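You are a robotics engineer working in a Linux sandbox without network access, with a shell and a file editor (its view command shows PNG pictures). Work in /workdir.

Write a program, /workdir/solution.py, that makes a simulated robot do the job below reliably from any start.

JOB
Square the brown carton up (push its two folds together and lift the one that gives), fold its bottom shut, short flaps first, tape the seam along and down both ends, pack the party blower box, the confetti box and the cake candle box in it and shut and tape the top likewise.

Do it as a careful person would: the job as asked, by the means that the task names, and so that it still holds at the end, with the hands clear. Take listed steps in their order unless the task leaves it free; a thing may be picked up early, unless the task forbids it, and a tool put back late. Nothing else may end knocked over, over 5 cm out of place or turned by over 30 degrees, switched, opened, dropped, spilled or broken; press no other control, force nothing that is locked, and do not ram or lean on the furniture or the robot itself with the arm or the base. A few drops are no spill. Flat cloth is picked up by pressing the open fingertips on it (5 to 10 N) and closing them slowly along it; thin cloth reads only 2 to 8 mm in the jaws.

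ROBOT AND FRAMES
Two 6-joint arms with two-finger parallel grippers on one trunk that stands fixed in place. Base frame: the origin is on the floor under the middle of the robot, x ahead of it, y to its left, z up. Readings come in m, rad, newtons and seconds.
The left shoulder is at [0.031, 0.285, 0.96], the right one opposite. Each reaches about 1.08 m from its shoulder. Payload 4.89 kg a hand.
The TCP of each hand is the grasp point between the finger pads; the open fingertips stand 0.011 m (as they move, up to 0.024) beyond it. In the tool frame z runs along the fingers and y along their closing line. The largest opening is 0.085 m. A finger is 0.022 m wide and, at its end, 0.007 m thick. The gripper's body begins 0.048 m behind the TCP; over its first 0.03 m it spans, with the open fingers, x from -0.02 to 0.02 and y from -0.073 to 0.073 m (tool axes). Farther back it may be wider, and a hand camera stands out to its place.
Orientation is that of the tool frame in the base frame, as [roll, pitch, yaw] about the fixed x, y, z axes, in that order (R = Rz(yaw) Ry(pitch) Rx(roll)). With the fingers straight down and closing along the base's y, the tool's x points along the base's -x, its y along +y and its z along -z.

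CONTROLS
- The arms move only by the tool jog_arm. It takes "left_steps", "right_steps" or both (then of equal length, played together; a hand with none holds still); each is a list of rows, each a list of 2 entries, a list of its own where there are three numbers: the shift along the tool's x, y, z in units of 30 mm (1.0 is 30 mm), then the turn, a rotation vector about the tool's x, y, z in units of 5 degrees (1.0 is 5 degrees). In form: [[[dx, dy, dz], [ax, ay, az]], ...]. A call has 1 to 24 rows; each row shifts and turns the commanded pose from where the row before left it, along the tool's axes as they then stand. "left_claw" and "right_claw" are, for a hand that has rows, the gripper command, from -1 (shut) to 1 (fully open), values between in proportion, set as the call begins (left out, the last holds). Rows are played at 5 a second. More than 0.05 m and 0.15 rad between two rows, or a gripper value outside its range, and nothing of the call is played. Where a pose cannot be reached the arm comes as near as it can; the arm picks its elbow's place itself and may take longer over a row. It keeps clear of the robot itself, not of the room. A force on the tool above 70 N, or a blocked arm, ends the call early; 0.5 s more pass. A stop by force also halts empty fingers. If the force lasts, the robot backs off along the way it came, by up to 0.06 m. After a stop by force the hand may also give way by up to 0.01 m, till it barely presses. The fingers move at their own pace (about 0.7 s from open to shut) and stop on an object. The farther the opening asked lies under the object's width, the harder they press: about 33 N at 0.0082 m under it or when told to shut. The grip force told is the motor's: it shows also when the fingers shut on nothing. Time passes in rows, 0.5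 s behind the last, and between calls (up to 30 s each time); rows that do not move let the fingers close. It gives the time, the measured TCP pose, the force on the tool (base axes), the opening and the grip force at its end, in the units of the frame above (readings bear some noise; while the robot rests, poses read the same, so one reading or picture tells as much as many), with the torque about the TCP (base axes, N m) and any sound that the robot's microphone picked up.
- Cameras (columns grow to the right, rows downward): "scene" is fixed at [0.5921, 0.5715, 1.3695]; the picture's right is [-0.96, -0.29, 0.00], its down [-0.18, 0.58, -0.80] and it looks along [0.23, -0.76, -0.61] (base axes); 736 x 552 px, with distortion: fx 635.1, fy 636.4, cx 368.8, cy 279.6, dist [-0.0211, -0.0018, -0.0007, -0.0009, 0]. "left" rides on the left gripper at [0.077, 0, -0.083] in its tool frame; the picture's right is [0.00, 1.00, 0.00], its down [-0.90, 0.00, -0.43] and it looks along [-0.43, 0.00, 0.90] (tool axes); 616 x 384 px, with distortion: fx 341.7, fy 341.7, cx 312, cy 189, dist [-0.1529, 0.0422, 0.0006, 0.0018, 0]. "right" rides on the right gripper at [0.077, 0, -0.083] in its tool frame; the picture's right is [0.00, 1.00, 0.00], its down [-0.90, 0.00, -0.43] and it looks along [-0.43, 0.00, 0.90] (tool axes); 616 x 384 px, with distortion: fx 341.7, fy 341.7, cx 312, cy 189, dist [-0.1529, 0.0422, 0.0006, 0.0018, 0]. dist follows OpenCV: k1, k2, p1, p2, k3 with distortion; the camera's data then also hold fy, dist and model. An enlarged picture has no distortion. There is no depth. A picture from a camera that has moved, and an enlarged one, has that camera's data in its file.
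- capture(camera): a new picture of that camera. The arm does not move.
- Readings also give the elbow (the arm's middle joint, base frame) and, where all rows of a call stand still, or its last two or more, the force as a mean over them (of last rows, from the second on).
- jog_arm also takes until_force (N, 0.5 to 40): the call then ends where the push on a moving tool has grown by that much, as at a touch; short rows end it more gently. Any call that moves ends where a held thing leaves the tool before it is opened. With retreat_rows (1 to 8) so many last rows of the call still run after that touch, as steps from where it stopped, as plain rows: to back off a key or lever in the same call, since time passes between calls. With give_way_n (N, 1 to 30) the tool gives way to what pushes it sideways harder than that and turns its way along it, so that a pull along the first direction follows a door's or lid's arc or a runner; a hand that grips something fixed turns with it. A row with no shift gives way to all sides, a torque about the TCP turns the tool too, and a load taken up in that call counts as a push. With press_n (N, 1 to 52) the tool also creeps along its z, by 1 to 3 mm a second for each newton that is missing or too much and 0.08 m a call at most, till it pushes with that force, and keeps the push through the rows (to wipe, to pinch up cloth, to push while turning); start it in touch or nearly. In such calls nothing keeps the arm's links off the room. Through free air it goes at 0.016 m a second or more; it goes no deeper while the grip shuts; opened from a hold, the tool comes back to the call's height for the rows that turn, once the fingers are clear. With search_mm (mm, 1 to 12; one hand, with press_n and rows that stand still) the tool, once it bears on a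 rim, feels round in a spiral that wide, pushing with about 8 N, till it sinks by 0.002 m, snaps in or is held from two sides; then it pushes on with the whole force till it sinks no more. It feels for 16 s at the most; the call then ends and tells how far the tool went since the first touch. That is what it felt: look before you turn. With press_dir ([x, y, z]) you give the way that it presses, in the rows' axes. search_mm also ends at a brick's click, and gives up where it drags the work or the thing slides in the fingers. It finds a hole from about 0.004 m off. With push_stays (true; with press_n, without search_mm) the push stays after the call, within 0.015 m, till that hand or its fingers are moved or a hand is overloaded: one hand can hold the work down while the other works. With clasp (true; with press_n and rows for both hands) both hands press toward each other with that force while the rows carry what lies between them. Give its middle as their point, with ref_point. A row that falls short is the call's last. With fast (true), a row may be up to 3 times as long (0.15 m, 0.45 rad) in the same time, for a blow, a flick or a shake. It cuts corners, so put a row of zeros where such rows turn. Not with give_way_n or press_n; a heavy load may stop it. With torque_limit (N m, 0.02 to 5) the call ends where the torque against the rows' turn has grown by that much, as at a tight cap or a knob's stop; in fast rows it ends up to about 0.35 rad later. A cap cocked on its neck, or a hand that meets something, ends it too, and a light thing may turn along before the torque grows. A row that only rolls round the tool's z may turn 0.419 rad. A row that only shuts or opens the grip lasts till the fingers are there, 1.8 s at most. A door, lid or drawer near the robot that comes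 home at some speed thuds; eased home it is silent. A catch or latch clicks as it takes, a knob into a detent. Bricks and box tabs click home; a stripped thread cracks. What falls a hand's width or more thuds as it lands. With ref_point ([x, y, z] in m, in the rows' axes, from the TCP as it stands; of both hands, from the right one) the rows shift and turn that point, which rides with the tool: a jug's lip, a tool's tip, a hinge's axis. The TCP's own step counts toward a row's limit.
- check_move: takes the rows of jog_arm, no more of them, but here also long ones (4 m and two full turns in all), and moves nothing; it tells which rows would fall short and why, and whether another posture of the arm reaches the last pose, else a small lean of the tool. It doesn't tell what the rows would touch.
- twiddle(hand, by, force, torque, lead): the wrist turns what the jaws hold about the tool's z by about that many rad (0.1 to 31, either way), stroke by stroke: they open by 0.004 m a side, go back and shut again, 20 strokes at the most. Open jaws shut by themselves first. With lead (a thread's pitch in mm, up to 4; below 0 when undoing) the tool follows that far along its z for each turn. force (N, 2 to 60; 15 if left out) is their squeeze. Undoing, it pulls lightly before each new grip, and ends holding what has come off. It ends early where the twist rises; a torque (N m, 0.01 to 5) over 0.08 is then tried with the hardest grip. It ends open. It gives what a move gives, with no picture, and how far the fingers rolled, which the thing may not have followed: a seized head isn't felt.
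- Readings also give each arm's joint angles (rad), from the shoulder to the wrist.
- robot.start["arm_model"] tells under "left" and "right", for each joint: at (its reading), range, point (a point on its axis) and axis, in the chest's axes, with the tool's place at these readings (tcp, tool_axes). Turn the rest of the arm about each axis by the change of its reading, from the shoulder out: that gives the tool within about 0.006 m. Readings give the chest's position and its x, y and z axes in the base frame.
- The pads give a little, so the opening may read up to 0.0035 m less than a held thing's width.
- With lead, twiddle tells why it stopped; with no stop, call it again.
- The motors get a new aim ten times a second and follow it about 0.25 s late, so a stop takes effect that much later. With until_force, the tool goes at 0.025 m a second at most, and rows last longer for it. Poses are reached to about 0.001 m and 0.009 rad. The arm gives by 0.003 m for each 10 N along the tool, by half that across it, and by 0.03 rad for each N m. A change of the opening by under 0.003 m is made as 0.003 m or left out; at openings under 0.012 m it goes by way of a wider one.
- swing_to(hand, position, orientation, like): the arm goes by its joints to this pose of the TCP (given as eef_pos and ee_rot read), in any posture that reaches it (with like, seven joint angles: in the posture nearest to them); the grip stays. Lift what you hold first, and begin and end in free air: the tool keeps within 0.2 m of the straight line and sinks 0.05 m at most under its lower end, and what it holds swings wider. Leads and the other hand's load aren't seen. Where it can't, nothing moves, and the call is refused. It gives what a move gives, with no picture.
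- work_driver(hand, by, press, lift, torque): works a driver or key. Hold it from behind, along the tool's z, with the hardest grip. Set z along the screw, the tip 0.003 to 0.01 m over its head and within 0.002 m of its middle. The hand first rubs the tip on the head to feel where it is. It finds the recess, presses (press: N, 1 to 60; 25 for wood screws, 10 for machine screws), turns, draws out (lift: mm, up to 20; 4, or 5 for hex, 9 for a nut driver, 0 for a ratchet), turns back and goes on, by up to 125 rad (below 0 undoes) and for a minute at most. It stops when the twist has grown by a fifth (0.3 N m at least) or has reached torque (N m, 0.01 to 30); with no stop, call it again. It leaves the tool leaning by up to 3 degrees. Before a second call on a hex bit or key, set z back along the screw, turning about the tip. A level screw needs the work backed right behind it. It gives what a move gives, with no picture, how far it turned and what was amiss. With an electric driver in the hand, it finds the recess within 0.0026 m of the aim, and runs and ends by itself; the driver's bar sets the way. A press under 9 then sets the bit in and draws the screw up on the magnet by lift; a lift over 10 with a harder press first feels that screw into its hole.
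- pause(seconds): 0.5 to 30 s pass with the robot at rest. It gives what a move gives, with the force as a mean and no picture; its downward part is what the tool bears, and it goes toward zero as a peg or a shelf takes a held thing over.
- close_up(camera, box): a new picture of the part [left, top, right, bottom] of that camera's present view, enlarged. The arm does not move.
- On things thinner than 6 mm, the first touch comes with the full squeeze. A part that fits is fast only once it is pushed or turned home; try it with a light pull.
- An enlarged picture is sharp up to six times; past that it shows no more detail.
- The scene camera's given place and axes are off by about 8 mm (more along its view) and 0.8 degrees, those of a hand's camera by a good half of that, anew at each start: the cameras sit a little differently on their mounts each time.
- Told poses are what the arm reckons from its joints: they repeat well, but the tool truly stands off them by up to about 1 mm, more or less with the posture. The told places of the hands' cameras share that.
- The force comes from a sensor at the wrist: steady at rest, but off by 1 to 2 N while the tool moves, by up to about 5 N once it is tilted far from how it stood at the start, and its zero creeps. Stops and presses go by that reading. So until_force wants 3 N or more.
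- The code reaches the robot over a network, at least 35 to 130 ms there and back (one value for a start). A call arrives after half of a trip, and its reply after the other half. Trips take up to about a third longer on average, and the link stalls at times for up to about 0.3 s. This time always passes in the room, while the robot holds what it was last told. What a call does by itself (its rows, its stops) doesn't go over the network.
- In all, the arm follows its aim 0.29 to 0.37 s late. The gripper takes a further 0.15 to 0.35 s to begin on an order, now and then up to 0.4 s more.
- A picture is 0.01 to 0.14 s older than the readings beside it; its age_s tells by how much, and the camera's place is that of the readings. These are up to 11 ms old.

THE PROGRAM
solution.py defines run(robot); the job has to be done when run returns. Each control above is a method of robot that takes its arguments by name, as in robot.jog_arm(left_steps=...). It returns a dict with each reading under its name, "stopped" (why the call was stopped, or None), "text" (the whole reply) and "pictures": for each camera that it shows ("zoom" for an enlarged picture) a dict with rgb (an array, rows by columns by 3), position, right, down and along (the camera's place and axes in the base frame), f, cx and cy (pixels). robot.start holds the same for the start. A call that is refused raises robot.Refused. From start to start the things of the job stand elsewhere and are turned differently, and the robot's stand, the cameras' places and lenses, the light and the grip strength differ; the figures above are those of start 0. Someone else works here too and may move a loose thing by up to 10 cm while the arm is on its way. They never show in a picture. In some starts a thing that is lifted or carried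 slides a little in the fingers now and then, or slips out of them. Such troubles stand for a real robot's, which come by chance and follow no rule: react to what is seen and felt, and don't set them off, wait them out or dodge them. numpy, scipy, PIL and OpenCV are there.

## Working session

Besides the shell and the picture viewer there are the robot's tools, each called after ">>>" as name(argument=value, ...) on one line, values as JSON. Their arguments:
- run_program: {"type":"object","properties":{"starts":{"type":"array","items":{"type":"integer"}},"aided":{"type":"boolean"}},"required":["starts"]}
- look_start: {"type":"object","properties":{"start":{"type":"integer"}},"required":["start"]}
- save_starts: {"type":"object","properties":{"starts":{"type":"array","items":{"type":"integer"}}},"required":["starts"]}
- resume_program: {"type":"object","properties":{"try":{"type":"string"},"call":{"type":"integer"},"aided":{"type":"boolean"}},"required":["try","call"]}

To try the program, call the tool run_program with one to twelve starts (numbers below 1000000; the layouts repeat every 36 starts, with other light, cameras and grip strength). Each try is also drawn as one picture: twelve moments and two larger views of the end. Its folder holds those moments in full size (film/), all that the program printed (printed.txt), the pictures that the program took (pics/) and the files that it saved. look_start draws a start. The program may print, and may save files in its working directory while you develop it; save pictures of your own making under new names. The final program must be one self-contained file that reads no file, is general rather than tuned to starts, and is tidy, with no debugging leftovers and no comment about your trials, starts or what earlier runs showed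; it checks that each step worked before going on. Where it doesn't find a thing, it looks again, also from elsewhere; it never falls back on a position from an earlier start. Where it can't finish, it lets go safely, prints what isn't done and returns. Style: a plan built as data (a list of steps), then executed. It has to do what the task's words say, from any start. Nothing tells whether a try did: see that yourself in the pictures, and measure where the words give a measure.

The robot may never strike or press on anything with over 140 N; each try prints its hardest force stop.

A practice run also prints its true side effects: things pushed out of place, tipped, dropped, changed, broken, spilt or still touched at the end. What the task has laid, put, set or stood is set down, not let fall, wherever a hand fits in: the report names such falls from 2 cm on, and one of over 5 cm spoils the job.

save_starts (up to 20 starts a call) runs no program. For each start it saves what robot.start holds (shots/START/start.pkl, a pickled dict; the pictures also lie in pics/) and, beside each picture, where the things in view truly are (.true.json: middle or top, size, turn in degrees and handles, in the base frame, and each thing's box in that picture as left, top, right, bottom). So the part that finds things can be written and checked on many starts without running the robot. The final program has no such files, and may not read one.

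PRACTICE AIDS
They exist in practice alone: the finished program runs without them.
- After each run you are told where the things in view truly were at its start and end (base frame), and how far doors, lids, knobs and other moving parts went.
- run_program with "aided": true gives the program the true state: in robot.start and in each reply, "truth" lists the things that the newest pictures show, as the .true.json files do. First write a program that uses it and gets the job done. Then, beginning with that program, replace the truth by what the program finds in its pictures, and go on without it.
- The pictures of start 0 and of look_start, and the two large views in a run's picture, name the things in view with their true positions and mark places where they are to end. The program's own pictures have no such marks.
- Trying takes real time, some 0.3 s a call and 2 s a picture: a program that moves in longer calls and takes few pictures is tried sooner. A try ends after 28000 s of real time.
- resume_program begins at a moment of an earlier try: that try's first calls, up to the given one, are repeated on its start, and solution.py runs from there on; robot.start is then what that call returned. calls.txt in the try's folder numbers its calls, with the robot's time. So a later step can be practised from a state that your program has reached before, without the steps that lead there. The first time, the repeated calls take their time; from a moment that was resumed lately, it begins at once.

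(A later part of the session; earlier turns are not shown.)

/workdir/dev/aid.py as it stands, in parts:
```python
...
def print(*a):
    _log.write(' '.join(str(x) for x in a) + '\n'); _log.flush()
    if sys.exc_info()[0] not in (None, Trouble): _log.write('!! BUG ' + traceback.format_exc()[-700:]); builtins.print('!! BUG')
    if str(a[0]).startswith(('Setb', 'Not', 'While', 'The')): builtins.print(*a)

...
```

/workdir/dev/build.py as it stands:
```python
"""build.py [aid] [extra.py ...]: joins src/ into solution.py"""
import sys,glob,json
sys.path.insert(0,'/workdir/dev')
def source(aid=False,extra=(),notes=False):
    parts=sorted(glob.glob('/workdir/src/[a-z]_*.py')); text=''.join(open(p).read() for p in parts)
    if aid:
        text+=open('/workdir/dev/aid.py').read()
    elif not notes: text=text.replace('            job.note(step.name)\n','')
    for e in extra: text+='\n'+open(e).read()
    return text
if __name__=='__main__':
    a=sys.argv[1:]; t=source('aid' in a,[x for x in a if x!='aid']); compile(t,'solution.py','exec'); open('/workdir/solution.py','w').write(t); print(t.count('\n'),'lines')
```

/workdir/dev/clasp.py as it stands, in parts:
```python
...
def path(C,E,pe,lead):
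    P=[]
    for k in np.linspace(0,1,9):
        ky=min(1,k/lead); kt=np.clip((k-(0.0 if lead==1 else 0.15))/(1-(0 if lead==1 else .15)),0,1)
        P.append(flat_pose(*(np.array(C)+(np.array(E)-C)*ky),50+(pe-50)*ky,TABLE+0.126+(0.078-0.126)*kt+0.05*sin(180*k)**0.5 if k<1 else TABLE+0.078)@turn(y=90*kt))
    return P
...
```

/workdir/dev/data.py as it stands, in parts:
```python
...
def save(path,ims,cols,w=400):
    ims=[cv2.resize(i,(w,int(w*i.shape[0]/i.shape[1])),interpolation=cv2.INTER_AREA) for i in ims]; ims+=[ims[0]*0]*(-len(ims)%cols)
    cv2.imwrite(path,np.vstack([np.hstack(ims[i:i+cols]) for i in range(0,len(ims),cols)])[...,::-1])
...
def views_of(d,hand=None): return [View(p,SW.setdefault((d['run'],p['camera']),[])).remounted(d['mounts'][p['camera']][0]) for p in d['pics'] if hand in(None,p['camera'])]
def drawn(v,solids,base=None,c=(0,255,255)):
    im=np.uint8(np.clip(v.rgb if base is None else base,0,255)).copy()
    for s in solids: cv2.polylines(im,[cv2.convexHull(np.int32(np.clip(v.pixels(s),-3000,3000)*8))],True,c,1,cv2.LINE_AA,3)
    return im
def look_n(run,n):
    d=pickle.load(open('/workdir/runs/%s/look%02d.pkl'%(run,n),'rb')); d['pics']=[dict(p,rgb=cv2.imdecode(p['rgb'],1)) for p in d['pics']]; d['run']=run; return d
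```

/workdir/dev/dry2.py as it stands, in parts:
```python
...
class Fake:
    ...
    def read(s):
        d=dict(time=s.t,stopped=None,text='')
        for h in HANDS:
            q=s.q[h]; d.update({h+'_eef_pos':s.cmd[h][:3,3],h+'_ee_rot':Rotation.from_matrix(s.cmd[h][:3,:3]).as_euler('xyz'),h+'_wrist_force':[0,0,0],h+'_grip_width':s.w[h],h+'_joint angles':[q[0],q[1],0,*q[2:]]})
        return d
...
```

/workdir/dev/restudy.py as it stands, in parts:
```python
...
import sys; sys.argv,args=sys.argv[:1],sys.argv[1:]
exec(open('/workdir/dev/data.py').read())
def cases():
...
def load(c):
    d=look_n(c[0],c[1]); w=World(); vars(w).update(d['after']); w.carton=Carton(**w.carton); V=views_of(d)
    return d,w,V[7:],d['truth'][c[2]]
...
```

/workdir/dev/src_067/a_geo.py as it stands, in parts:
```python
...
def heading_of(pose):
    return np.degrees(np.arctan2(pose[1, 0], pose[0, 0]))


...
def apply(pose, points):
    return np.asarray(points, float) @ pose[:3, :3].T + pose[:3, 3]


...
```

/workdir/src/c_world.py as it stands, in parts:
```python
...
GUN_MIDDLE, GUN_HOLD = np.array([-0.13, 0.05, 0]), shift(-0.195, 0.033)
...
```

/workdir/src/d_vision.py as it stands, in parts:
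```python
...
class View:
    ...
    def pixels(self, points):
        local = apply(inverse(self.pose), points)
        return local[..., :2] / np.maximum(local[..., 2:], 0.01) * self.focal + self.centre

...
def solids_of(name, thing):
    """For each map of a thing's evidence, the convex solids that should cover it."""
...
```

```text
truly, at the end (base frame, m): brown carton middle [0.69, -0.244, 0.866], turned -20.0 degrees; party blower box middle [0.732, 0.154, 0.768], turned -15.0 degrees; brown carton inside top [0.717, -0.172, 0.911], turned -20.0 degrees; confetti box middle [0.755, 0.246, 0.767], turned -11.0 degrees; cake candle box middle [0.71, 0.061, 0.763], turned -15.0 degrees; brown carton front bottom flap middle [0.703, -0.208, 0.917], turned to 90.3 degrees (shut 90.0, open 0.0); brown carton left bottom flap middle [0.65, -0.149, 0.913], turned to 90.1 degrees (shut 90.0, open 0.0)
truly, parts that move: brown carton back bottom flap turns from 90 (shut) to 0 (open) degrees: 0 at the start, -9.3 to 90.4 on the way, 90.3 at the end; brown carton right bottom flap turns from 90 (shut) to 0 (open) degrees: -0 at the start, -0 to 171.9 on the way, 92.1 at the end; brown carton front bottom flap turns from 90 (shut) to 0 (open) degrees: 0 at the start, -0.5 to 90.4 on the way, 90.3 at the end; brown carton back wall turns from 90 (shut) to 0 (open) degrees: 178 at the start, 45 to 178 on the way, 92.5 at the end; brown carton left bottom flap turns from 90 (shut) to 0 (open) degrees: 0 at the start, 0 to 160.4 on the way, 90.1 at the end; brown carton right wall turns from 90 (shut) to 0 (open) degrees: 2 at the start, 2 to 135 on the way, 87.5 at the end; brown carton left wall turns from 90 (shut) to 0 (open) degrees: 2 at the start, 2 to 135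 on the way, 87.5 at the end; brown carton back top flap turns from 90 (shut) to 0 (open) degrees: 0 at the start, 0 to 2.8 on the way, 1.7 at the end
Setback while trying to tape the bottom: INJECTED drop at 0.09, [ 747. -537.  986.].
Setback while trying to tape the bottom: INJECTED drop at 0.38, [ 818. -529. 1058.].
Setback while trying to put the tape gun back after the bottom: INJECTED drop at 0.54, [ 626. -322. 1186.].
Setback while trying to put the tape gun back after the bottom: the gun is not to be seen.
Setback while trying to put the tape gun back after the bottom: the gun is not to be seen.
Setback while trying to put the tape gun back after the bottom: the tape gun is not where it should be.
Setback while trying to put the tape gun back after the bottom: the gun is not to be seen.
Setback while trying to put the tape gun back after the bottom: the gun is not to be seen.
Setback while trying to put the tape gun back after the bottom: the tape gun is not where it should be.
Setback while trying to put the tape gun back after the bottom: the gun is not to be seen.
Setback while trying to put the tape gun back after the bottom: the gun is not to be seen.
Not done: put the tape gun back after the bottom; check the bottom's tape.

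start 1097: the program ran to its end; ended at 947 s after 388 calls; force stops 0; side effects: none; picture: runs/069_start1097/film.png
truly, at the start (base frame, m): brown carton middle [0.816, -0.034, 0.742], turned -105.0 degrees; party blower box middle [0.802, 0.274, 0.768], turned -158.0 degrees; brown carton inside top [0.773, -0.022, 0.818], turned -105.0 degrees; confetti box middle [0.839, 0.187, 0.767], turned -154.0 degrees; cake candle box middle [0.764, 0.362, 0.763], turned -158.0 degrees; brown carton back bottom flap middle [0.691, -0.156, 0.751], turned to 0.0 degrees (shut 90.0, open 0.0); brown carton right bottom flap middle [0.686, -0.191, 0.744], turned to -0.0 degrees (shut 90.0, open 0.0); brown carton back wall middle [0.777, -0.178, 0.751], turned to 178.0 degrees (shut 90.0, open 0.0); brown carton back top flap middle [0.863, -0.201, 0.751], turned to 0.0 degrees (shut 90.0, open 0.0); brown carton front bottom flap middle [0.73, -0.011, 0.742], turned to 0.0 degrees (shut 90.0, open 0.0); brown carton left bottom flap middle [0.743, 0.022, 0.748], turned to 0.0 degrees (shut 90.0, open 0.0); brown carton left wall middle [0.825, 0.0, 0.748], turned to 2.0 degrees (shut 90.0, open 0.0); red tape gun middle [0.842, -0.453, 0.769], turned -13.0 degrees; order board middle [0.802, 0.274, 0.745], turned -157.0 degrees; brown carton front top flap middle [0.902, -0.056, 0.742], turned to 0.0 degrees (shut 90.0, open 0.0); brown carton left top flap middle [0.907, -0.021, 0.748], turned to 0.0 degrees (shut 90.0, open 0.0)
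truly, at the end (base frame, m): brown carton middle [0.667, -0.221, 0.866], turned -15.0 degrees; party blower box middle [0.802, 0.274, 0.768], turned -158.0 degrees; brown carton inside top [0.687, -0.147, 0.911], turned -15.0 degrees; confetti box middle [0.839, 0.187, 0.767], turned -154.0 degrees; cake candle box middle [0.764, 0.362, 0.763], turned -158.0 degrees; brown carton left bottom flap middle [0.619, -0.13, 0.913], turned to 90.5 degrees (shut 90.0, open 0.0); brown carton left wall middle [0.583, -0.118, 0.866], turned to 87.4 degrees (shut 90.0, open 0.0); brown carton front bottom flap middle [0.677, -0.184, 0.917], turned to 90.3 degrees (shut 90.0, open 0.0); brown carton back bottom flap middle [0.704, -0.111, 0.917], turned to 90.4 degrees (shut 90.0, open 0.0); brown carton left top flap middle [0.582, -0.118, 0.782], turned to -0.9 degrees (shut 90.0, open 0.0); brown carton back wall middle [0.714, -0.074, 0.866], turned to 92.6 degrees (shut 90.0, open 0.0); brown carton right bottom flap middle [0.762, -0.165, 0.912], turned to 92.6 degrees (shut 90.0, open 0.0); brown carton front top flap middle [0.668, -0.22, 0.778], turned to 1.1 degrees (shut 90.0, open 0.0); brown carton back top flap middle [0.713, -0.075, 0.778], turned to 1.3 degrees (shut 90.0, open 0.0); brown carton right wall middle [0.799, -0.177, 0.866], turned to 87.4 degrees (shut 90.0, open 0.0)
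truly, parts that move: brown carton back bottom flap turns from 90 (shut) to 0 (open) degrees: 0 at the start, -9.4 to 90.4 on the way, 90.4 at the end; brown carton right bottom flap turns from 90 (shut) to 0 (open) degrees: -0 at the start, -0 to 172 on the way, 92.6 at the end; brown carton back wall turns from 90 (shut) to 0 (open) degrees: 178 at the start, 45 to 178 on the way, 92.6 at the end; brown carton back top flap turns from 90 (shut) to 0 (open) degrees: 0 at the start, 0 to 3.7 on the way, 1.3 at the end; brown carton front bottom flap turns from 90 (shut) to 0 (open) degrees: 0 at the start, -1.5 to 90.4 on the way, 90.3 at the end; brown carton left bottom flap turns from 90 (shut) to 0 (open) degrees: 0 at the start, 0 to 160.4 on the way, 90.5 at the end; brown carton left wall turns from 90 (shut) to 0 (open) degrees: 2 at the start, 2 to 135 on the way, 87.4 at the end; brown carton front top flap turns from 90 (shut) to 0 (open) degrees: 0 at the start, 0 to 2.2 on the way, 1.1 at the end
Setback while trying to tape the bottom: INJECTED drop at 0.22, [ 819. -439.  995.].
Setback while trying to tape the bottom: INJECTED drop at 0.54, [ 850. -403. 1069.].
Setback while trying to put the tape gun back after the bottom: INJECTED drop at 0.45, [ 635. -224. 1156.].
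The carton is packed and taped.

start 1098: the program ran to its end; ended at 4264 s after 1620 calls; force stops 0; side effects: none; picture: runs/069_start1098/film.png
truly, at the start (base frame, m): brown carton middle [0.793, -0.165, 0.742], turned -83.0 degrees; party blower box middle [0.786, 0.144, 0.768], turned 16.0 degrees; brown carton inside top [0.748, -0.171, 0.818], turned -83.0 degrees; confetti box middle [0.758, 0.234, 0.767], turned 20.0 degrees; cake candle box middle [0.814, 0.053, 0.763], turned 16.0 degrees; brown carton front bottom flap middle [0.705, -0.176, 0.742], turned to 0.0 degrees (shut 90.0, open 0.0); brown carton back bottom flap middle [0.724, -0.325, 0.751], turned to 0.0 degrees (shut 90.0, open 0.0); brown carton left bottom flap middle [0.704, -0.141, 0.748], turned to 0.0 degrees (shut 90.0, open 0.0); brown carton right bottom flap middle [0.732, -0.359, 0.744], turned to -0.0 degrees (shut 90.0, open 0.0); brown carton back wall middle [0.812, -0.314, 0.751], turned to 178.0 degrees (shut 90.0, open 0.0); brown carton left wall middle [0.788, -0.13, 0.748], turned to 2.0 degrees (shut 90.0, open 0.0); brown carton right wall middle [0.817, -0.349, 0.744], turned to 2.0 degrees (shut 90.0, open 0.0); brown carton left top flap middle [0.872, -0.119, 0.748], turned to 0.0 degrees (shut 90.0, open 0.0); brown carton front top flap middle [0.881, -0.154, 0.742], turned to 0.0 degrees (shut 90.0, open 0.0); brown carton back top flap middle [0.9, -0.302, 0.751], turned to 0.0 degrees (shut 90.0, open 0.0); order board middle [0.786, 0.144, 0.745], turned 17.0 degrees
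truly, at the end (base frame, m): brown carton middle [0.677, -0.232, 0.866], turned -37.0 degrees; party blower box middle [0.786, 0.144, 0.768], turned 16.0 degrees; brown carton inside top [0.723, -0.171, 0.911], turned -37.0 degrees; confetti box middle [0.758, 0.234, 0.767], turned 20.0 degrees; cake candle box middle [0.814, 0.053, 0.763], turned 16.0 degrees; brown carton front bottom flap middle [0.695, -0.208, 0.94], turned to 53.1 degrees (shut 90.0, open 0.0)
truly, parts that move: brown carton front bottom flap turns from 90 (shut) to 0 (open) degrees: 0 at the start, -0.8 to 90.4 on the way, 53.1 at the end; brown carton back bottom flap turns from 90 (shut) to 0 (open) degrees: 0 at the start, -9.7 to 90.4 on the way, 53.2 at the end; brown carton left bottom flap turns from 90 (shut) to 0 (open) degrees: 0 at the start, 0 to 159.2 on the way, 88.8 at the end; brown carton right bottom flap turns from 90 (shut) to 0 (open) degrees: -0 at the start, -0 to 172 on the way, 92.9 at the end; brown carton back wall turns from 90 (shut) to 0 (open) degrees: 178 at the start, 45 to 178 on the way, 92.6 at the end; brown carton left wall turns from 90 (shut) to 0 (open) degrees: 2 at the start, 2 to 135 on the way, 87.4 at the end; brown carton right wall turns from 90 (shut) to 0 (open) degrees: 2 at the start, 2 to 135 on the way, 87.4 at the end; brown carton left top flap turns from 90 (shut) to 0 (open) degrees: 0 at the start, -0.9 to 0 on the way, -0.3 at the end
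Setback while trying to square the carton up: a hand has met something on its way in.
Setback while trying to tape the bottom: INJECTED drop at 0.28, [ 860. -498. 1017.].
Setback while trying to tape the bottom: the tape gun does not come to lie ready.
Setback while trying to tape the bottom: the tape gun does not come to lie ready.
Setback while trying to tape the bottom: the tape gun does not come to lie ready.
Setback while trying to tape the bottom: the tape gun does not come to lie ready.
Setback while trying to tape the bottom: the tape gun does not come to lie ready.
Setback while trying to tape the bottom: the tape gun does not come to lie ready.
Setback while trying to tape the bottom: the tape gun does not come to lie ready.
Setback while trying to tape the bottom: the tape gun does not come to lie ready.
Not done: tape the bottom; put the tape gun back after the bottom; check the bottom's tape.

start 1099: the program ran to its end; ended at 2859 s after 1139 calls; force stops 0; side effects: none; picture: runs/069_start1099/film.png
truly, at the start (base frame, m): brown carton middle [0.772, -0.062, 0.742], turned -109.0 degrees; party blower box middle [0.809, 0.227, 0.768], turned -81.0 degrees; brown carton inside top [0.73, -0.048, 0.818], turned -109.0 degrees; confetti box middle [0.902, 0.244, 0.767], turned -77.0 degrees; cake candle box middle [0.715, 0.21, 0.763], turned -81.0 degrees; brown carton right bottom flap middle [0.632, -0.21, 0.744], turned to -0.0 degrees (shut 90.0, open 0.0); brown carton back bottom flap middle [0.64, -0.175, 0.751], turned to 0.0 degrees (shut 90.0, open 0.0); brown carton right wall middle [0.712, -0.237, 0.744], turned to 2.0 degrees (shut 90.0, open 0.0); brown carton back wall middle [0.724, -0.204, 0.751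], turned to 178.0 degrees (shut 90.0, open 0.0); order board middle [0.809, 0.227, 0.745], turned -80.0 degrees; brown carton right top flap middle [0.793, -0.264, 0.744], turned to -0.0 degrees (shut 90.0, open 0.0); brown carton back top flap middle [0.808, -0.232, 0.751], turned to 0.0 degrees (shut 90.0, open 0.0); brown carton front bottom flap middle [0.688, -0.033, 0.742], turned to 0.0 degrees (shut 90.0, open 0.0); brown carton left bottom flap middle [0.703, -0.001, 0.748], turned to 0.0 degrees (shut 90.0, open 0.0)
truly, at the end (base frame, m): brown carton middle [0.641, -0.189, 0.866], turned -24.0 degrees; party blower box middle [0.809, 0.227, 0.768], turned -81.0 degrees; brown carton inside top [0.672, -0.118, 0.911], turned -24.0 degrees; confetti box middle [0.902, 0.244, 0.767], turned -77.0 degrees; cake candle box middle [0.715, 0.21, 0.763], turned -81.0 degrees; brown carton front bottom flap middle [0.654, -0.161, 0.94], turned to 53.3 degrees (shut 90.0, open 0.0)
truly, parts that move: brown carton right bottom flap turns from 90 (shut) to 0 (open) degrees: -0 at the start, -0 to 172 on the way, 92.8 at the end; brown carton back bottom flap turns from 90 (shut) to 0 (open) degrees: 0 at the start, -9.4 to 90.4 on the way, 53.3 at the end; brown carton right wall turns from 90 (shut) to 0 (open) degrees: 2 at the start, 2 to 134.6 on the way, 87.4 at the end; brown carton back wall turns from 90 (shut) to 0 (open) degrees: 178 at the start, 45.4 to 178 on the way, 92.6 at the end; brown carton right top flap turns from 90 (shut) to 0 (open) degrees: -0 at the start, -0 to 0.8 on the way, 0.8 at the end; brown carton back top flap turns from 90 (shut) to 0 (open) degrees: 0 at the start, 0 to 1.4 on the way, 1.4 at the end; brown carton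 front bottom flap turns from 90 (shut) to 0 (open) degrees: 0 at the start, -1.5 to 90.3 on the way, 53.3 at the end; brown carton left bottom flap turns from 90 (shut) to 0 (open) degrees: 0 at the start, 0 to 161 on the way, 89.3 at the end
Setback while trying to tape the bottom: INJECTED drop at 0.53, [ 878. -425. 1047.].
Setback while trying to tape the bottom: the tape gun does not come to lie ready.
Setback while trying to tape the bottom: the tape gun does not come to lie ready.
Setback while trying to tape the bottom: the tape gun has slipped out of the fingers.
Setback while trying to tape the bottom: INJECTED drop at 0.62, [ 881. -363. 1058.].
Setback while trying to tape the bottom: the tape gun does not come to lie ready.
Setback while trying to tape the bottom: the tape gun does not come to lie ready.
Setback while trying to tape the bottom: the tape gun has slipped out of the fingers.
Setback while trying to tape the bottom: the tape gun does not come to lie ready.
Not done: tape the bottom; put the tape gun back after the bottom; check the bottom's tape.
```

```bash
cd /workdir; for s in 1098 1099 1092; do echo == $s; grep -v "^    ~\|carton (" runs/069_start$s/log.txt | sed -n '/INJECTED/,$p' | cut -c1-150 | sed 's/party.*//' | head -32; done
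```

```text
== 1098
Setback while trying to tape the bottom: INJECTED drop at 0.28, [ 860. -498. 1017.].
   low match gun 0.00
   low match gun 0.00
   low match confetti box 0.00
  survey edge 0.628 gun [ -1.5 102.1   0.   -0.5] tilt 174 up -1.0 
# tape the bottom t=487 call 199
  gun [ -1.  100.8   0.   -0.9] tilt 174 up -1.0 match 0.74
   take the tape gun 0.0219 29.8 [ 0.  -0.4  0.3]
   low match gun 0.00
   low match gun 0.00
   low match confetti box 0.00
   low match confetti box 0.01
  survey edge 0.628 gun [-176.5   51.7  116.3  177.6] tilt 90 up 0.0 
  gun [-178.5   51.7  116.3  177.6] tilt 90 up 0.0 match 0.82
   take the tape gun 0.0581 28.6 [-0.1 -0.4  3.1]
   low match gun 0.28
   low match gun 0.00
   low match gun 0.00
   low match confetti box 0.00
  survey edge 0.628 gun [  1.3 102.9   0.    0.6] tilt 180 up -1.0 
  gun [ -2.  103.9   0.    1. ] tilt 180 up -1.0 match 0.59
   take the tape gun 0.0219 30.1 [-0.7  2.4  0.2]
   low match gun 0.00
   low match gun 0.00
   low match confetti box 0.00
  survey edge 0.628 gun [-25.9  50.4 116.3   0.6] tilt 90 up 0.0 
  gun [  9.1  51.2 -16.7   0.6] tilt 90 up 0.0 match 0.91
   take the tape gun 0.054 30.0 [-1.7  0.4  0.6]
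   low match gun 0.28
   low match gun 0.00
   low match confetti box 0.00
  survey edge 0.628 gun [ -0.6 103.1   0.    0. ] tilt 176 up -1.0 
== 1099
Setback while trying to tape the bottom: INJECTED drop at 0.53, [ 878. -425. 1047.].
   low match confetti box 0.00
  survey edge 0.578 gun [ -5.2 113.1   0.    5.2] tilt 176 up -1.0 
# tape the bottom t=366 call 151
  gun [ -4.  113.9   0.    5.2] tilt 176 up -1.0 match 0.78
   take the tape gun 0.0221 37.4 [-1.1 -0.6  0.2]
   low match gun 0.00
   low match gun 0.00
   low match confetti box 0.00
  survey edge 0.578 gun [-24.6  49.5 116.3   0. ] tilt 90 up 0.0 
  gun [  8.1  54.8 -16.7   0.8] tilt 90 up 0.0 match 0.86
   take the tape gun 0.054 37.7 [-0.5 -0.9  2.4]
   low match gun 0.00
   low match gun 0.00
   low match confetti box 0.00
  survey edge 0.578 gun [ -3.  107.    0.    1.4] tilt 176 up -1.0 
  gun [ -0.7 108.9   0.    2.1] tilt 176 up -1.0 match 0.88
   take the tape gun 0.0221 38.1 [-0.8 -0.4  0.3]
   low match gun 0.00
   low match gun 0.00
   low match confetti box 0.00
  survey edge 0.578 gun [-23.8  52.3 116.3   1.1] tilt 90 up 0.0 
  gun [  8.5  57.5 -16.7   1.5] tilt 90 up 0.0 match 0.87
   take the tape gun 0.054 37.6 [-1.1 -0.5 -0.2]
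   low match gun 0.00
   low match gun 0.00
   low match confetti box 0.00
  survey edge 0.578 gun [ -2.8 105.6   0.    1.1] tilt 176 up -1.0 
  gun [ -1.6 106.1   0.    1.5] tilt 176 up -1.0 match 0.88
   take the tape gun 0.0221 38.3 [-0.4 -1.1 -0.3]
   low match gun 0.00
   low match gun 0.00
== 1092
Setback while trying to tape the bottom: INJECTED drop at 0.36, [ 823. -509. 1078.].
   low match gun 0.00
   low match confetti box 0.00
   low match confetti box 0.00
  survey edge 0.578 gun [0.6 2.7 0.  1. ]  
# tape the bottom t=372 call 153
  gun [1.7 2.7 0.  1. ]  match 0.79
   take the tape gun 0.022 36.5 [0.2 0.3 0.6]
   low match gun 0.00
   low match gun 0.00
   low match confetti box 0.00
   low match confetti box 0.02
  survey edge 0.578 gun [ 5.  -0.9  0.   0. ]  
  gun [3.6 1.4 0.  0.8]  match 0.86
  gun n o   t r u t h match 0.87
   take the tape gun 0.022 36.3 [-3.1  1.5  3.1]
  gauge front -2.0
Setback while trying to tape the bottom: INJECTED drop at 0.40, [ 823. -500. 1087.].
   low match gun 0.00
   low match confetti box 0.00
   low match confetti box 0.00
  survey edge 0.578 gun [ -1.9 111.8   0.    4.5] tilt 176 up -1.0 
# tape the bottom t=560 call 231
  gun [ -1.1 112.5   0.    4.1] tilt 176 up -1.0 match 0.80
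   take the tape gun 0.022 36.9 [-2.6  0.6  0.9]
   low match gun 0.00
   low match gun 0.00
   low match confetti box 0.00
   low match confetti box 0.00
   low match confetti box 0.00
  survey edge 0.578 gun [-20.5  49.9 116.3   0.6] tilt 90 up 0.0 
  gun [  9.9  58.2 -16.7   2.1] tilt 90 up 0.0 match 0.86
```

```bash
cd /workdir && cat > dev/gunlooks.py <<'E'
"""gunlooks.py RUN from to: crops round the gun with the fit drawn"""
import sys; sys.argv,args=sys.argv[:1],sys.argv[1:]
exec(open('/workdir/dev/data.py').read())
ims=[]
for n in range(int(args[1]),int(args[2])+1):
    if not os.path.exists('/workdir/runs/%s/look%02d.pkl'%(args[0],n)): continue
    d=look_n(args[0],n)
    if d['kind'] not in('survey','gun'): continue
    g=d['after']['gun']; t=d['truth'].get('red tape gun'); mid=apply(g,GUN_MIDDLE) if t is None else np.array(t['centre'])
    print(n,d['kind'],'up',g[2,:3].round(2),'mid',apply(g,GUN_MIDDLE),'head %.0f'%heading_of(g),t and (t['centre'],t['yaw'],t['tilt'],t['size']))
    V=views_of(d,'right'); V=[v for v in V if np.all(np.abs(v.pixels(mid)-v.centre)<(260,170))][:3]
    for v in V:
        im=drawn(v,solids_of('gun',g)[0]); c=v.pixels(mid).astype(int); im=cv2.copyMakeBorder(im,130,130,130,130,0)[c[1]:c[1]+260,c[0]:c[0]+260].copy()
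        cv2.putText(im,'%d %s'%(n,d['kind']),(3,14),0,0.5,(255,255,0),1); ims.append(im)
save('/workdir/v/g.png',ims,6,260)
E
export OMP_NUM_THREADS=1; grep -n "" /dev/null; ls runs/069_start1099 | grep look | head -20 | tr '\n' ' '; python3 dev/gunlooks.py 069_start1099 11 18
```

```text
look01.pkl look02.pkl look03.pkl look04.pkl look05.pkl look06.pkl look07.pkl look08.pkl look09.pkl look10.pkl look11.pkl look12.pkl look13.pkl look14.pkl look15.pkl look16.pkl look17.pkl look18.pkl look19.pkl look20.pkl 11 survey up [ 0.  0. -1.] mid [ 0.956 -0.368  0.769] head -75 ([0.953, -0.357, 0.767], -80.0, 176, [0.307, 0.125, 0.058])
12 gun up [ 0.  0. -1.] mid [ 0.957 -0.369  0.769] head -75 ([0.953, -0.357, 0.767], -80.0, 176, [0.307, 0.125, 0.058])
13 survey up [ 0.35 -0.94  0.  ] mid [ 0.889 -0.514  0.793] head -34 ([0.879, -0.506, 0.789], -34.0, 90, [0.307, 0.125, 0.058])
14 gun up [0.11 0.99 0.  ] mid [ 0.893 -0.512  0.787] head -33 ([0.879, -0.506, 0.789], -34.0, 90, [0.307, 0.125, 0.058])
15 survey up [ 0.  0. -1.] mid [ 0.894 -0.49   0.769] head -5 ([0.884, -0.493, 0.767], -6.0, 176, [0.307, 0.125, 0.058])
16 gun up [ 0.  0. -1.] mid [ 0.897 -0.49   0.769] head -4 ([0.884, -0.493, 0.767], -6.0, 176, [0.307, 0.125, 0.058])
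17 survey up [ 0.35 -0.94  0.  ] mid [ 0.889 -0.518  0.793] head -28 ([0.877, -0.512, 0.789], -29.0, 90, [0.307, 0.125, 0.058])
18 gun up [0.11 0.99 0.  ] mid [ 0.892 -0.516  0.787] head -27 ([0.877, -0.512, 0.789], -29.0, 90, [0.307, 0.125, 0.058])
```

View /workdir/v/g.png

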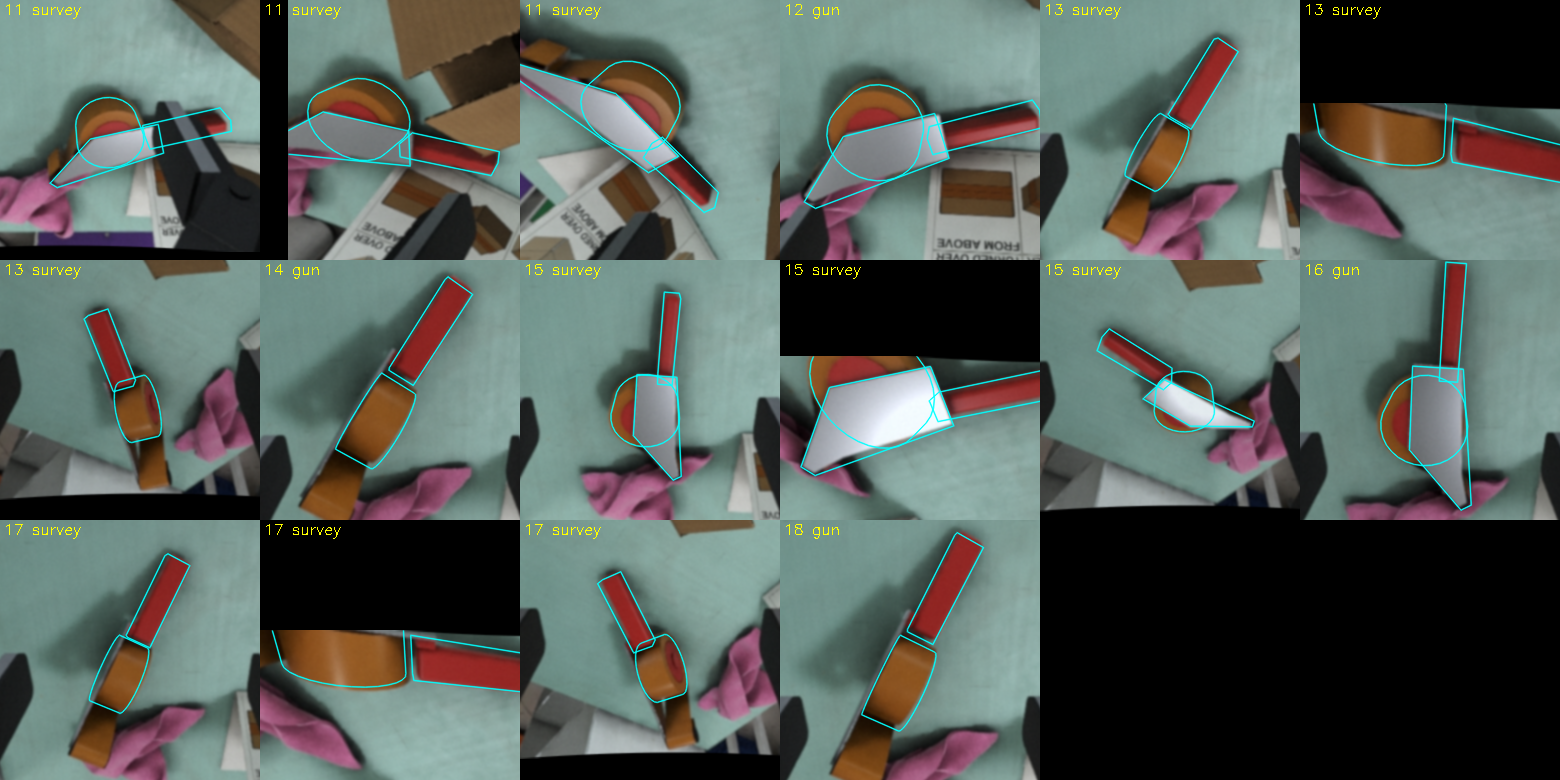

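```bash
cd /workdir && for s in 1056 1095 1093 1081; do echo == $s; grep -v "^    ~\|carton (\|low match" runs/069_start$s/log.txt | sed -n '/INJECTED/,$p' | cut -c1-150 | sed 's/party.*//' | awk '!s[$0]++' | head -34; done; export OMP_NUM_THREADS=1; python3 - <<'E'
import pickle,glob,numpy as np,collections
C=collections.Counter()
for f in sorted(glob.glob('/workdir/runs/069_*/look*.pkl')):
    d=pickle.load(open(f,'rb')); t=d['truth'].get('red tape gun')
    if d['kind'] not in('survey','gun') or not t or d['after']['gun'] is None: continue
    g=d['after']['gun']; est='flat' if g[2,2]>.7 else 'over' if g[2,2]<-.7 else 'rollup' if g[2,1]>0 else 'rolldown'
    C[(d['kind'],int(round(t['tilt']/10)*10),round(t['centre'][2],3),est)]+=1
for k in sorted(C): print(k,C[k])
E
```

```text
== 1056
Setback while trying to tape the bottom: INJECTED drop at 0.23, [ 764. -527. 1078.].
  survey edge 0.578 gun [-0.2 -0.4  0.  -0.3]  
# tape the bottom t=369 call 153
  gun [3.1 1.7 0.  0.5]  match 0.85
  gun n o   t r u t h match 0.86
   take the tape gun 0.0221 43.8 [-2.5  0.9 -0.1]
  gauge front -0.2
Setback while trying to tape the bottom: INJECTED drop at 0.51, [ 834. -441. 1012.].
Setback while trying to tape the bottom: the gun is not to be seen.
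  survey edge 0.578 gun [-2.5 -5.2  0.  -2.4]  
# tape the bottom t=566 call 233
  gun [-0.4  1.1  0.   1. ]  match 0.84
Setback while trying to tape the bottom: the tape gun is out of reach.
  survey edge 0.578 gun [-2.8 -5.   0.  -2. ]  
# tape the bottom t=707 call 288
  gun [-1.   0.4  0.   1. ]  match 0.84
  survey edge 0.578 gun [-2.6 -5.1  0.  -2.4]  
# tape the bottom t=846 call 343
  gun [-0.9 -0.3  0.   0.6]  match 0.84
Not done: tape the bottom; put the tape gun back after the bottom; check the bottom's tape.
== 1095
Setback while trying to tape the bottom: INJECTED drop at 0.14, [ 960. -536.  987.].
  survey edge 0.675 gun [-3.4 -7.3  0.  -3. ]  
# tape the bottom t=383 call 157
  gun [-0.7 -9.9  0.  -2.6]  match 0.75
  gun [ 0.2 -6.9  0.  -2.2]  match 0.74
   take the tape gun 0.022 31.0 [ 0.4 -3.1  0.2]
  gauge front 0.4
Setback while trying to tape the bottom: INJECTED drop at 0.19, [ 954. -587.  954.].
  survey edge 0.675 gun [-58.  167.7   0.   97. ]  
# tape the bottom t=501 call 204
  gun [-49.7 162.6   0.   91.8]  match 0.77
Setback while trying to tape the bottom: the tape gun is out of reach.
  survey edge 0.675 gun [-101.7  198.7  -16.7   99.2] tilt 0 up 0.0 
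# tape the bottom t=557 call 226
Setback while trying to tape the bottom: the tape gun is not where it should be.
  survey edge 0.675 gun [-51.9 164.8   0.   94. ]  
# tape the bottom t=611 call 248
  gun [-53.9 163.8   0.   94. ]  match 0.77
  survey edge 0.675 gun [-30.3 111.6 116.3  22.5] tilt 0 up 0.0 
# tape the bottom t=667 call 270
  gun [-0.7 -1.5  0.  -1.5]  match 0.80
Setback while trying to tape the bottom: the tape gun was not between the fingers, which read 0.033 m.
  survey edge 0.675 gun n o   t r u t h 
# tape the bottom t=737 call 297
# tape the bottom t=792 call 319
# tape the bottom t=845 call 341
  gun [-75.6 172.5   0.  105.2]  match 0.75
Setback while trying to tape the bottom: a hand has met something on its way in.
Not done: tape the bottom; put the tape gun back after the bottom; check the bottom's tape.
== 1093
Setback while trying to tape the bottom: INJECTED drop at 0.42, [ 814. -423. 1088.].
  survey edge 0.578 gun [-2.2 -1.2  0.  -0.6]  
# tape the bottom t=351 call 153
  gun [0.8 1.9 0.  0.5]  match 0.84
  gun [1.3 1.9 0.  0.5]  match 0.84
   take the tape gun 0.0224 37.0 [ 2.9 -0.2 -0.5]
  gauge front -0.6
Setback while trying to tape the bottom: INJECTED drop at 0.43, [ 830. -472. 1042.].
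  survey edge 0.578 gun [-26.3  46.8 116.3  -1.9] tilt 90 up 0.0 
# tape the bottom t=458 call 200
  gun [-25.3  49.9 116.3  -0.8] tilt 90 up 0.0 match 0.84
   take the tape gun 0.054 37.7 [0.1 0.2 2.4]
  survey edge 0.578 gun [0.8 1.4 0.  0. ]  
  gun [-0.6 -1.2  0.  -0.8]  match 0.74
  gun [ 0.1 -2.4  0.  -0.8]  match 0.75
   take the tape gun 0.022 37.8 [ 2.7  0.2 -0.3]
  gauge front -1.6
   gun slid [0.5 0.  0.8] -0.3 deg miss 0.13
   gun slid [ 0.2  0.  -0. ] -0.1 deg miss 0.15
   gun slid [0.3 0.  1.4] -0.5 deg miss 0.14
# put the tape gun back after the bottom t=666 call 290
Setback while trying to put the tape gun back after the bottom: INJECTED drop at 0.61, [ 664. -291. 1143.].
  survey edge 0.578 gun [ -4.3 105.3   0.    1. ] tilt 176 up -1.0 
# put the tape gun back after the bottom t=720 call 315
  gun [ -2.8 102.7   0.   -0.1] tilt 176 up -1.0 match 0.87
   take the tape gun 0.022 38.0 [ 0.9 -1.1 -0.6]
  survey edge 0.578 gun [-27.1  50.4 116.3   0.5] tilt 90 up 0.0 
  gun [  9.8  52.3 -16.7   0.5] tilt 90 up 0.0 match 0.91
   take the tape gun 0.054 37.6 [0.7 0.2 0.8]
  survey edge 0.578 gun [ -3.5 106.3   0.    1.1] tilt 176 up -1.0 
  gun [ -1.9 104.2   0.    0.4] tilt 176 up -1.0 match 0.86
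   take the tape gun 0.022 37.4 [-0.4 -1.1 -0.1]
  survey edge 0.578 gun [-26.4  49.7 116.3  -0.2] tilt 90 up 0.0 
  gun [-24.9  50.5 116.3   0.1] tilt 90 up 0.0 match 0.92
== 1081
Setback while trying to tape the bottom: INJECTED drop at 0.62, [ 827. -451. 1170.].
  survey edge 0.580 gun [ -3.1 102.7   0.    0.8] tilt 176 up -1.0 
# tape the bottom t=410 call 166
  gun [-2.  99.7  0.  -0.8] tilt 176 up -1.0 match 0.74
   take the tape gun 0.022 31.1 [ 0.2 -1.   1.3]
  survey edge 0.580 gun [-24.   48.  116.3   0. ] tilt 90 up 0.0 
  gun [ 10.5  47.9 -16.7   0. ] tilt 90 up 0.0 match 0.92
   take the tape gun 0.054 31.3 [-0.3 -0.2  1.2]
  survey edge 0.580 gun [ 0.4 99.   0.  -0.6] tilt 176 up -1.0 
  gun [  0.2 102.7   0.    0.9] tilt 176 up -1.0 match 0.88
   take the tape gun 0.022 32.0 [-0.3  0.2  1. ]
  survey edge 0.580 gun [-23.2  49.1 116.3   0.2] tilt 90 up 0.0 
  gun [ 10.2  51.4 -16.7   1. ] tilt 90 up 0.0 match 0.93
   take the tape gun 0.054 31.4 [0.6 0.1 0.9]
  survey edge 0.580 gun [ 0.8 99.7  0.  -0.4] tilt 176 up -1.0 
  gun [  0.4 102.9   0.    1.1] tilt 176 up -1.0 match 0.89
   take the tape gun 0.022 32.0 [-0.6 -0.3  0.8]
  survey edge 0.580 gun [-22.6  48.5 116.3   0. ] tilt 90 up 0.0 
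Setback while trying to tape the bottom: the tape gun does not come to lie ready.
  survey edge 0.580 gun [-22.2  48.  116.3   0. ] tilt 90 up 0.0 
# tape the bottom t=867 call 341
  gun [ 10.2  48.1 -16.7   0. ] tilt 90 up 0.0 match 0.88
   take the tape gun 0.054 32.0 [0.9 0.2 1.6]
  survey edge 0.580 gun [ 0.6 99.8  0.  -0.4] tilt 176 up -1.0 
  gun [ -0.4 102.4   0.    0.8] tilt 176 up -1.0 match 0.89
   take the tape gun 0.022 31.6 [-0.3  0.   0.9]
  survey edge 0.580 gun [-23.3  46.4 116.3  -1. ] tilt 90 up 0.0 
  gun [ 10.7  48.8 -16.7   0.1] tilt 90 up 0.0 match 0.91
   take the tape gun 0.054 31.4 [-0.5  0.3  1.1]
  survey edge 0.580 gun [ 0.7 99.   0.  -0.5] tilt 176 up -1.0 
  gun [  0.1 103.7   0.    1.4] tilt 176 up -1.0 match 0.89
   take the tape gun 0.022 32.3 [-0.3 -0.2  0.7]
  survey edge 0.580 gun [-22.8  46.1 116.3  -0.5] tilt 90 up 0.0 
  gun [ 10.1  47.9 -16.7   0.3] tilt 90 up 0.0 match 0.93
('gun', 0, 0.769, 'flat') 47
('gun', 0, 0.769, 'rollup') 3
('gun', 90, 0.789, 'rolldown') 19
('gun', 90, 0.789, 'rollup') 48
('gun', 90, 0.962, 'rolldown') 1
('gun', 90, 0.963, 'flat') 1
('gun', 90, 0.966, 'flat') 1
('gun', 90, 0.969, 'rollup') 1
('gun', 90, 0.972, 'rollup') 1
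('gun', 90, 0.996, 'flat') 2
('gun', 170, 0.767, 'over') 2
('gun', 180, 0.767, 'over') 59
('gun', 180, 0.768, 'over') 3
('gun', 180, 0.769, 'over') 3
('survey', 0, 0.769, 'flat') 48
('survey', 0, 0.769, 'rolldown') 1
('survey', 0, 0.769, 'rollup') 1
('survey', 60, 1.048, 'flat') 1
('survey', 90, 0.789, 'rolldown') 79
('survey', 90, 0.96, 'rollup') 1
('survey', 90, 0.961, 'rollup') 1
('survey', 90, 0.962, 'flat') 1
('survey', 90, 0.962, 'rolldown') 1
('survey', 90, 0.966, 'flat') 1
('survey', 90, 0.996, 'flat') 3
('survey', 170, 0.767, 'over') 2
('survey', 180, 0.767, 'over') 67
('survey', 180, 0.768, 'over') 4
('survey', 180, 0.769, 'over') 3
```

```bash
cd /workdir && export OMP_NUM_THREADS=1; ls runs/069_start1056 | grep -c look; python3 dev/gunlooks.py 069_start1056 15 20; cp v/g.png v/g1.png; python3 dev/gunlooks.py 069_start1095 15 24; python3 -c "
import cv2,numpy as np
cv2.imwrite('/workdir/v/g.png',np.vstack([cv2.imread('/workdir/v/g1.png'),cv2.imread('/workdir/v/g.png')]))"
```

```text
25
16 survey up [0. 0. 1.] mid [ 0.777 -0.562  0.769] head -30 ([0.82, -0.273, 0.769], -127.0, 0, [0.307, 0.125, 0.058])
17 survey up [0. 0. 1.] mid [ 0.813 -0.282  0.769] head -129 ([0.82, -0.273, 0.769], -127.0, 0, [0.307, 0.125, 0.058])
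18 gun up [0. 0. 1.] mid [ 0.813 -0.281  0.769] head -126 ([0.82, -0.273, 0.769], -127.0, 0, [0.307, 0.125, 0.058])
19 survey up [0. 0. 1.] mid [ 0.813 -0.281  0.769] head -126 ([0.82, -0.273, 0.769], -127.0, 0, [0.307, 0.125, 0.058])
20 survey up [0. 0. 1.] mid [ 0.813 -0.281  0.769] head -129 ([0.82, -0.273, 0.769], -127.0, 0, [0.307, 0.125, 0.058])
16 survey up [0. 0. 1.] mid [ 1.029 -0.601  0.769] head -173 ([1.012, -0.651, 0.769], 90.0, 0, [0.307, 0.125, 0.058])
17 gun up [0. 0. 1.] mid [ 1.031 -0.605  0.769] head -178 ([1.012, -0.651, 0.769], 90.0, 0, [0.307, 0.125, 0.058])
18 survey up [0.11 0.99 0.  ] mid [ 0.996 -0.59   0.787] head -171 ([1.012, -0.651, 0.769], 90.0, 0, [0.307, 0.125, 0.058])
19 gun up [0.11 0.99 0.  ] mid [ 0.996 -0.59   0.787] head -171 ([1.012, -0.651, 0.769], 90.0, 0, [0.307, 0.125, 0.058])
20 survey up [0. 0. 1.] mid [ 1.03  -0.602  0.769] head -176 ([1.012, -0.651, 0.769], 90.0, 0, [0.307, 0.125, 0.058])
21 gun up [0. 0. 1.] mid [ 1.031 -0.604  0.769] head -176 ([1.012, -0.651, 0.769], 90.0, 0, [0.307, 0.125, 0.058])
22 survey up [ 0.35 -0.94  0.  ] mid [ 0.99  -0.636  0.793] head 112 ([1.012, -0.651, 0.769], 90.0, 0, [0.307, 0.125, 0.058])
23 gun up [0. 0. 1.] mid [ 1.01  -0.639  0.769] head 88 ([1.012, -0.651, 0.769], 90.0, 0, [0.307, 0.125, 0.058])
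24 survey up [0.11 0.99 0.  ] mid [ 1.    -0.589  0.787] head -170 None
```

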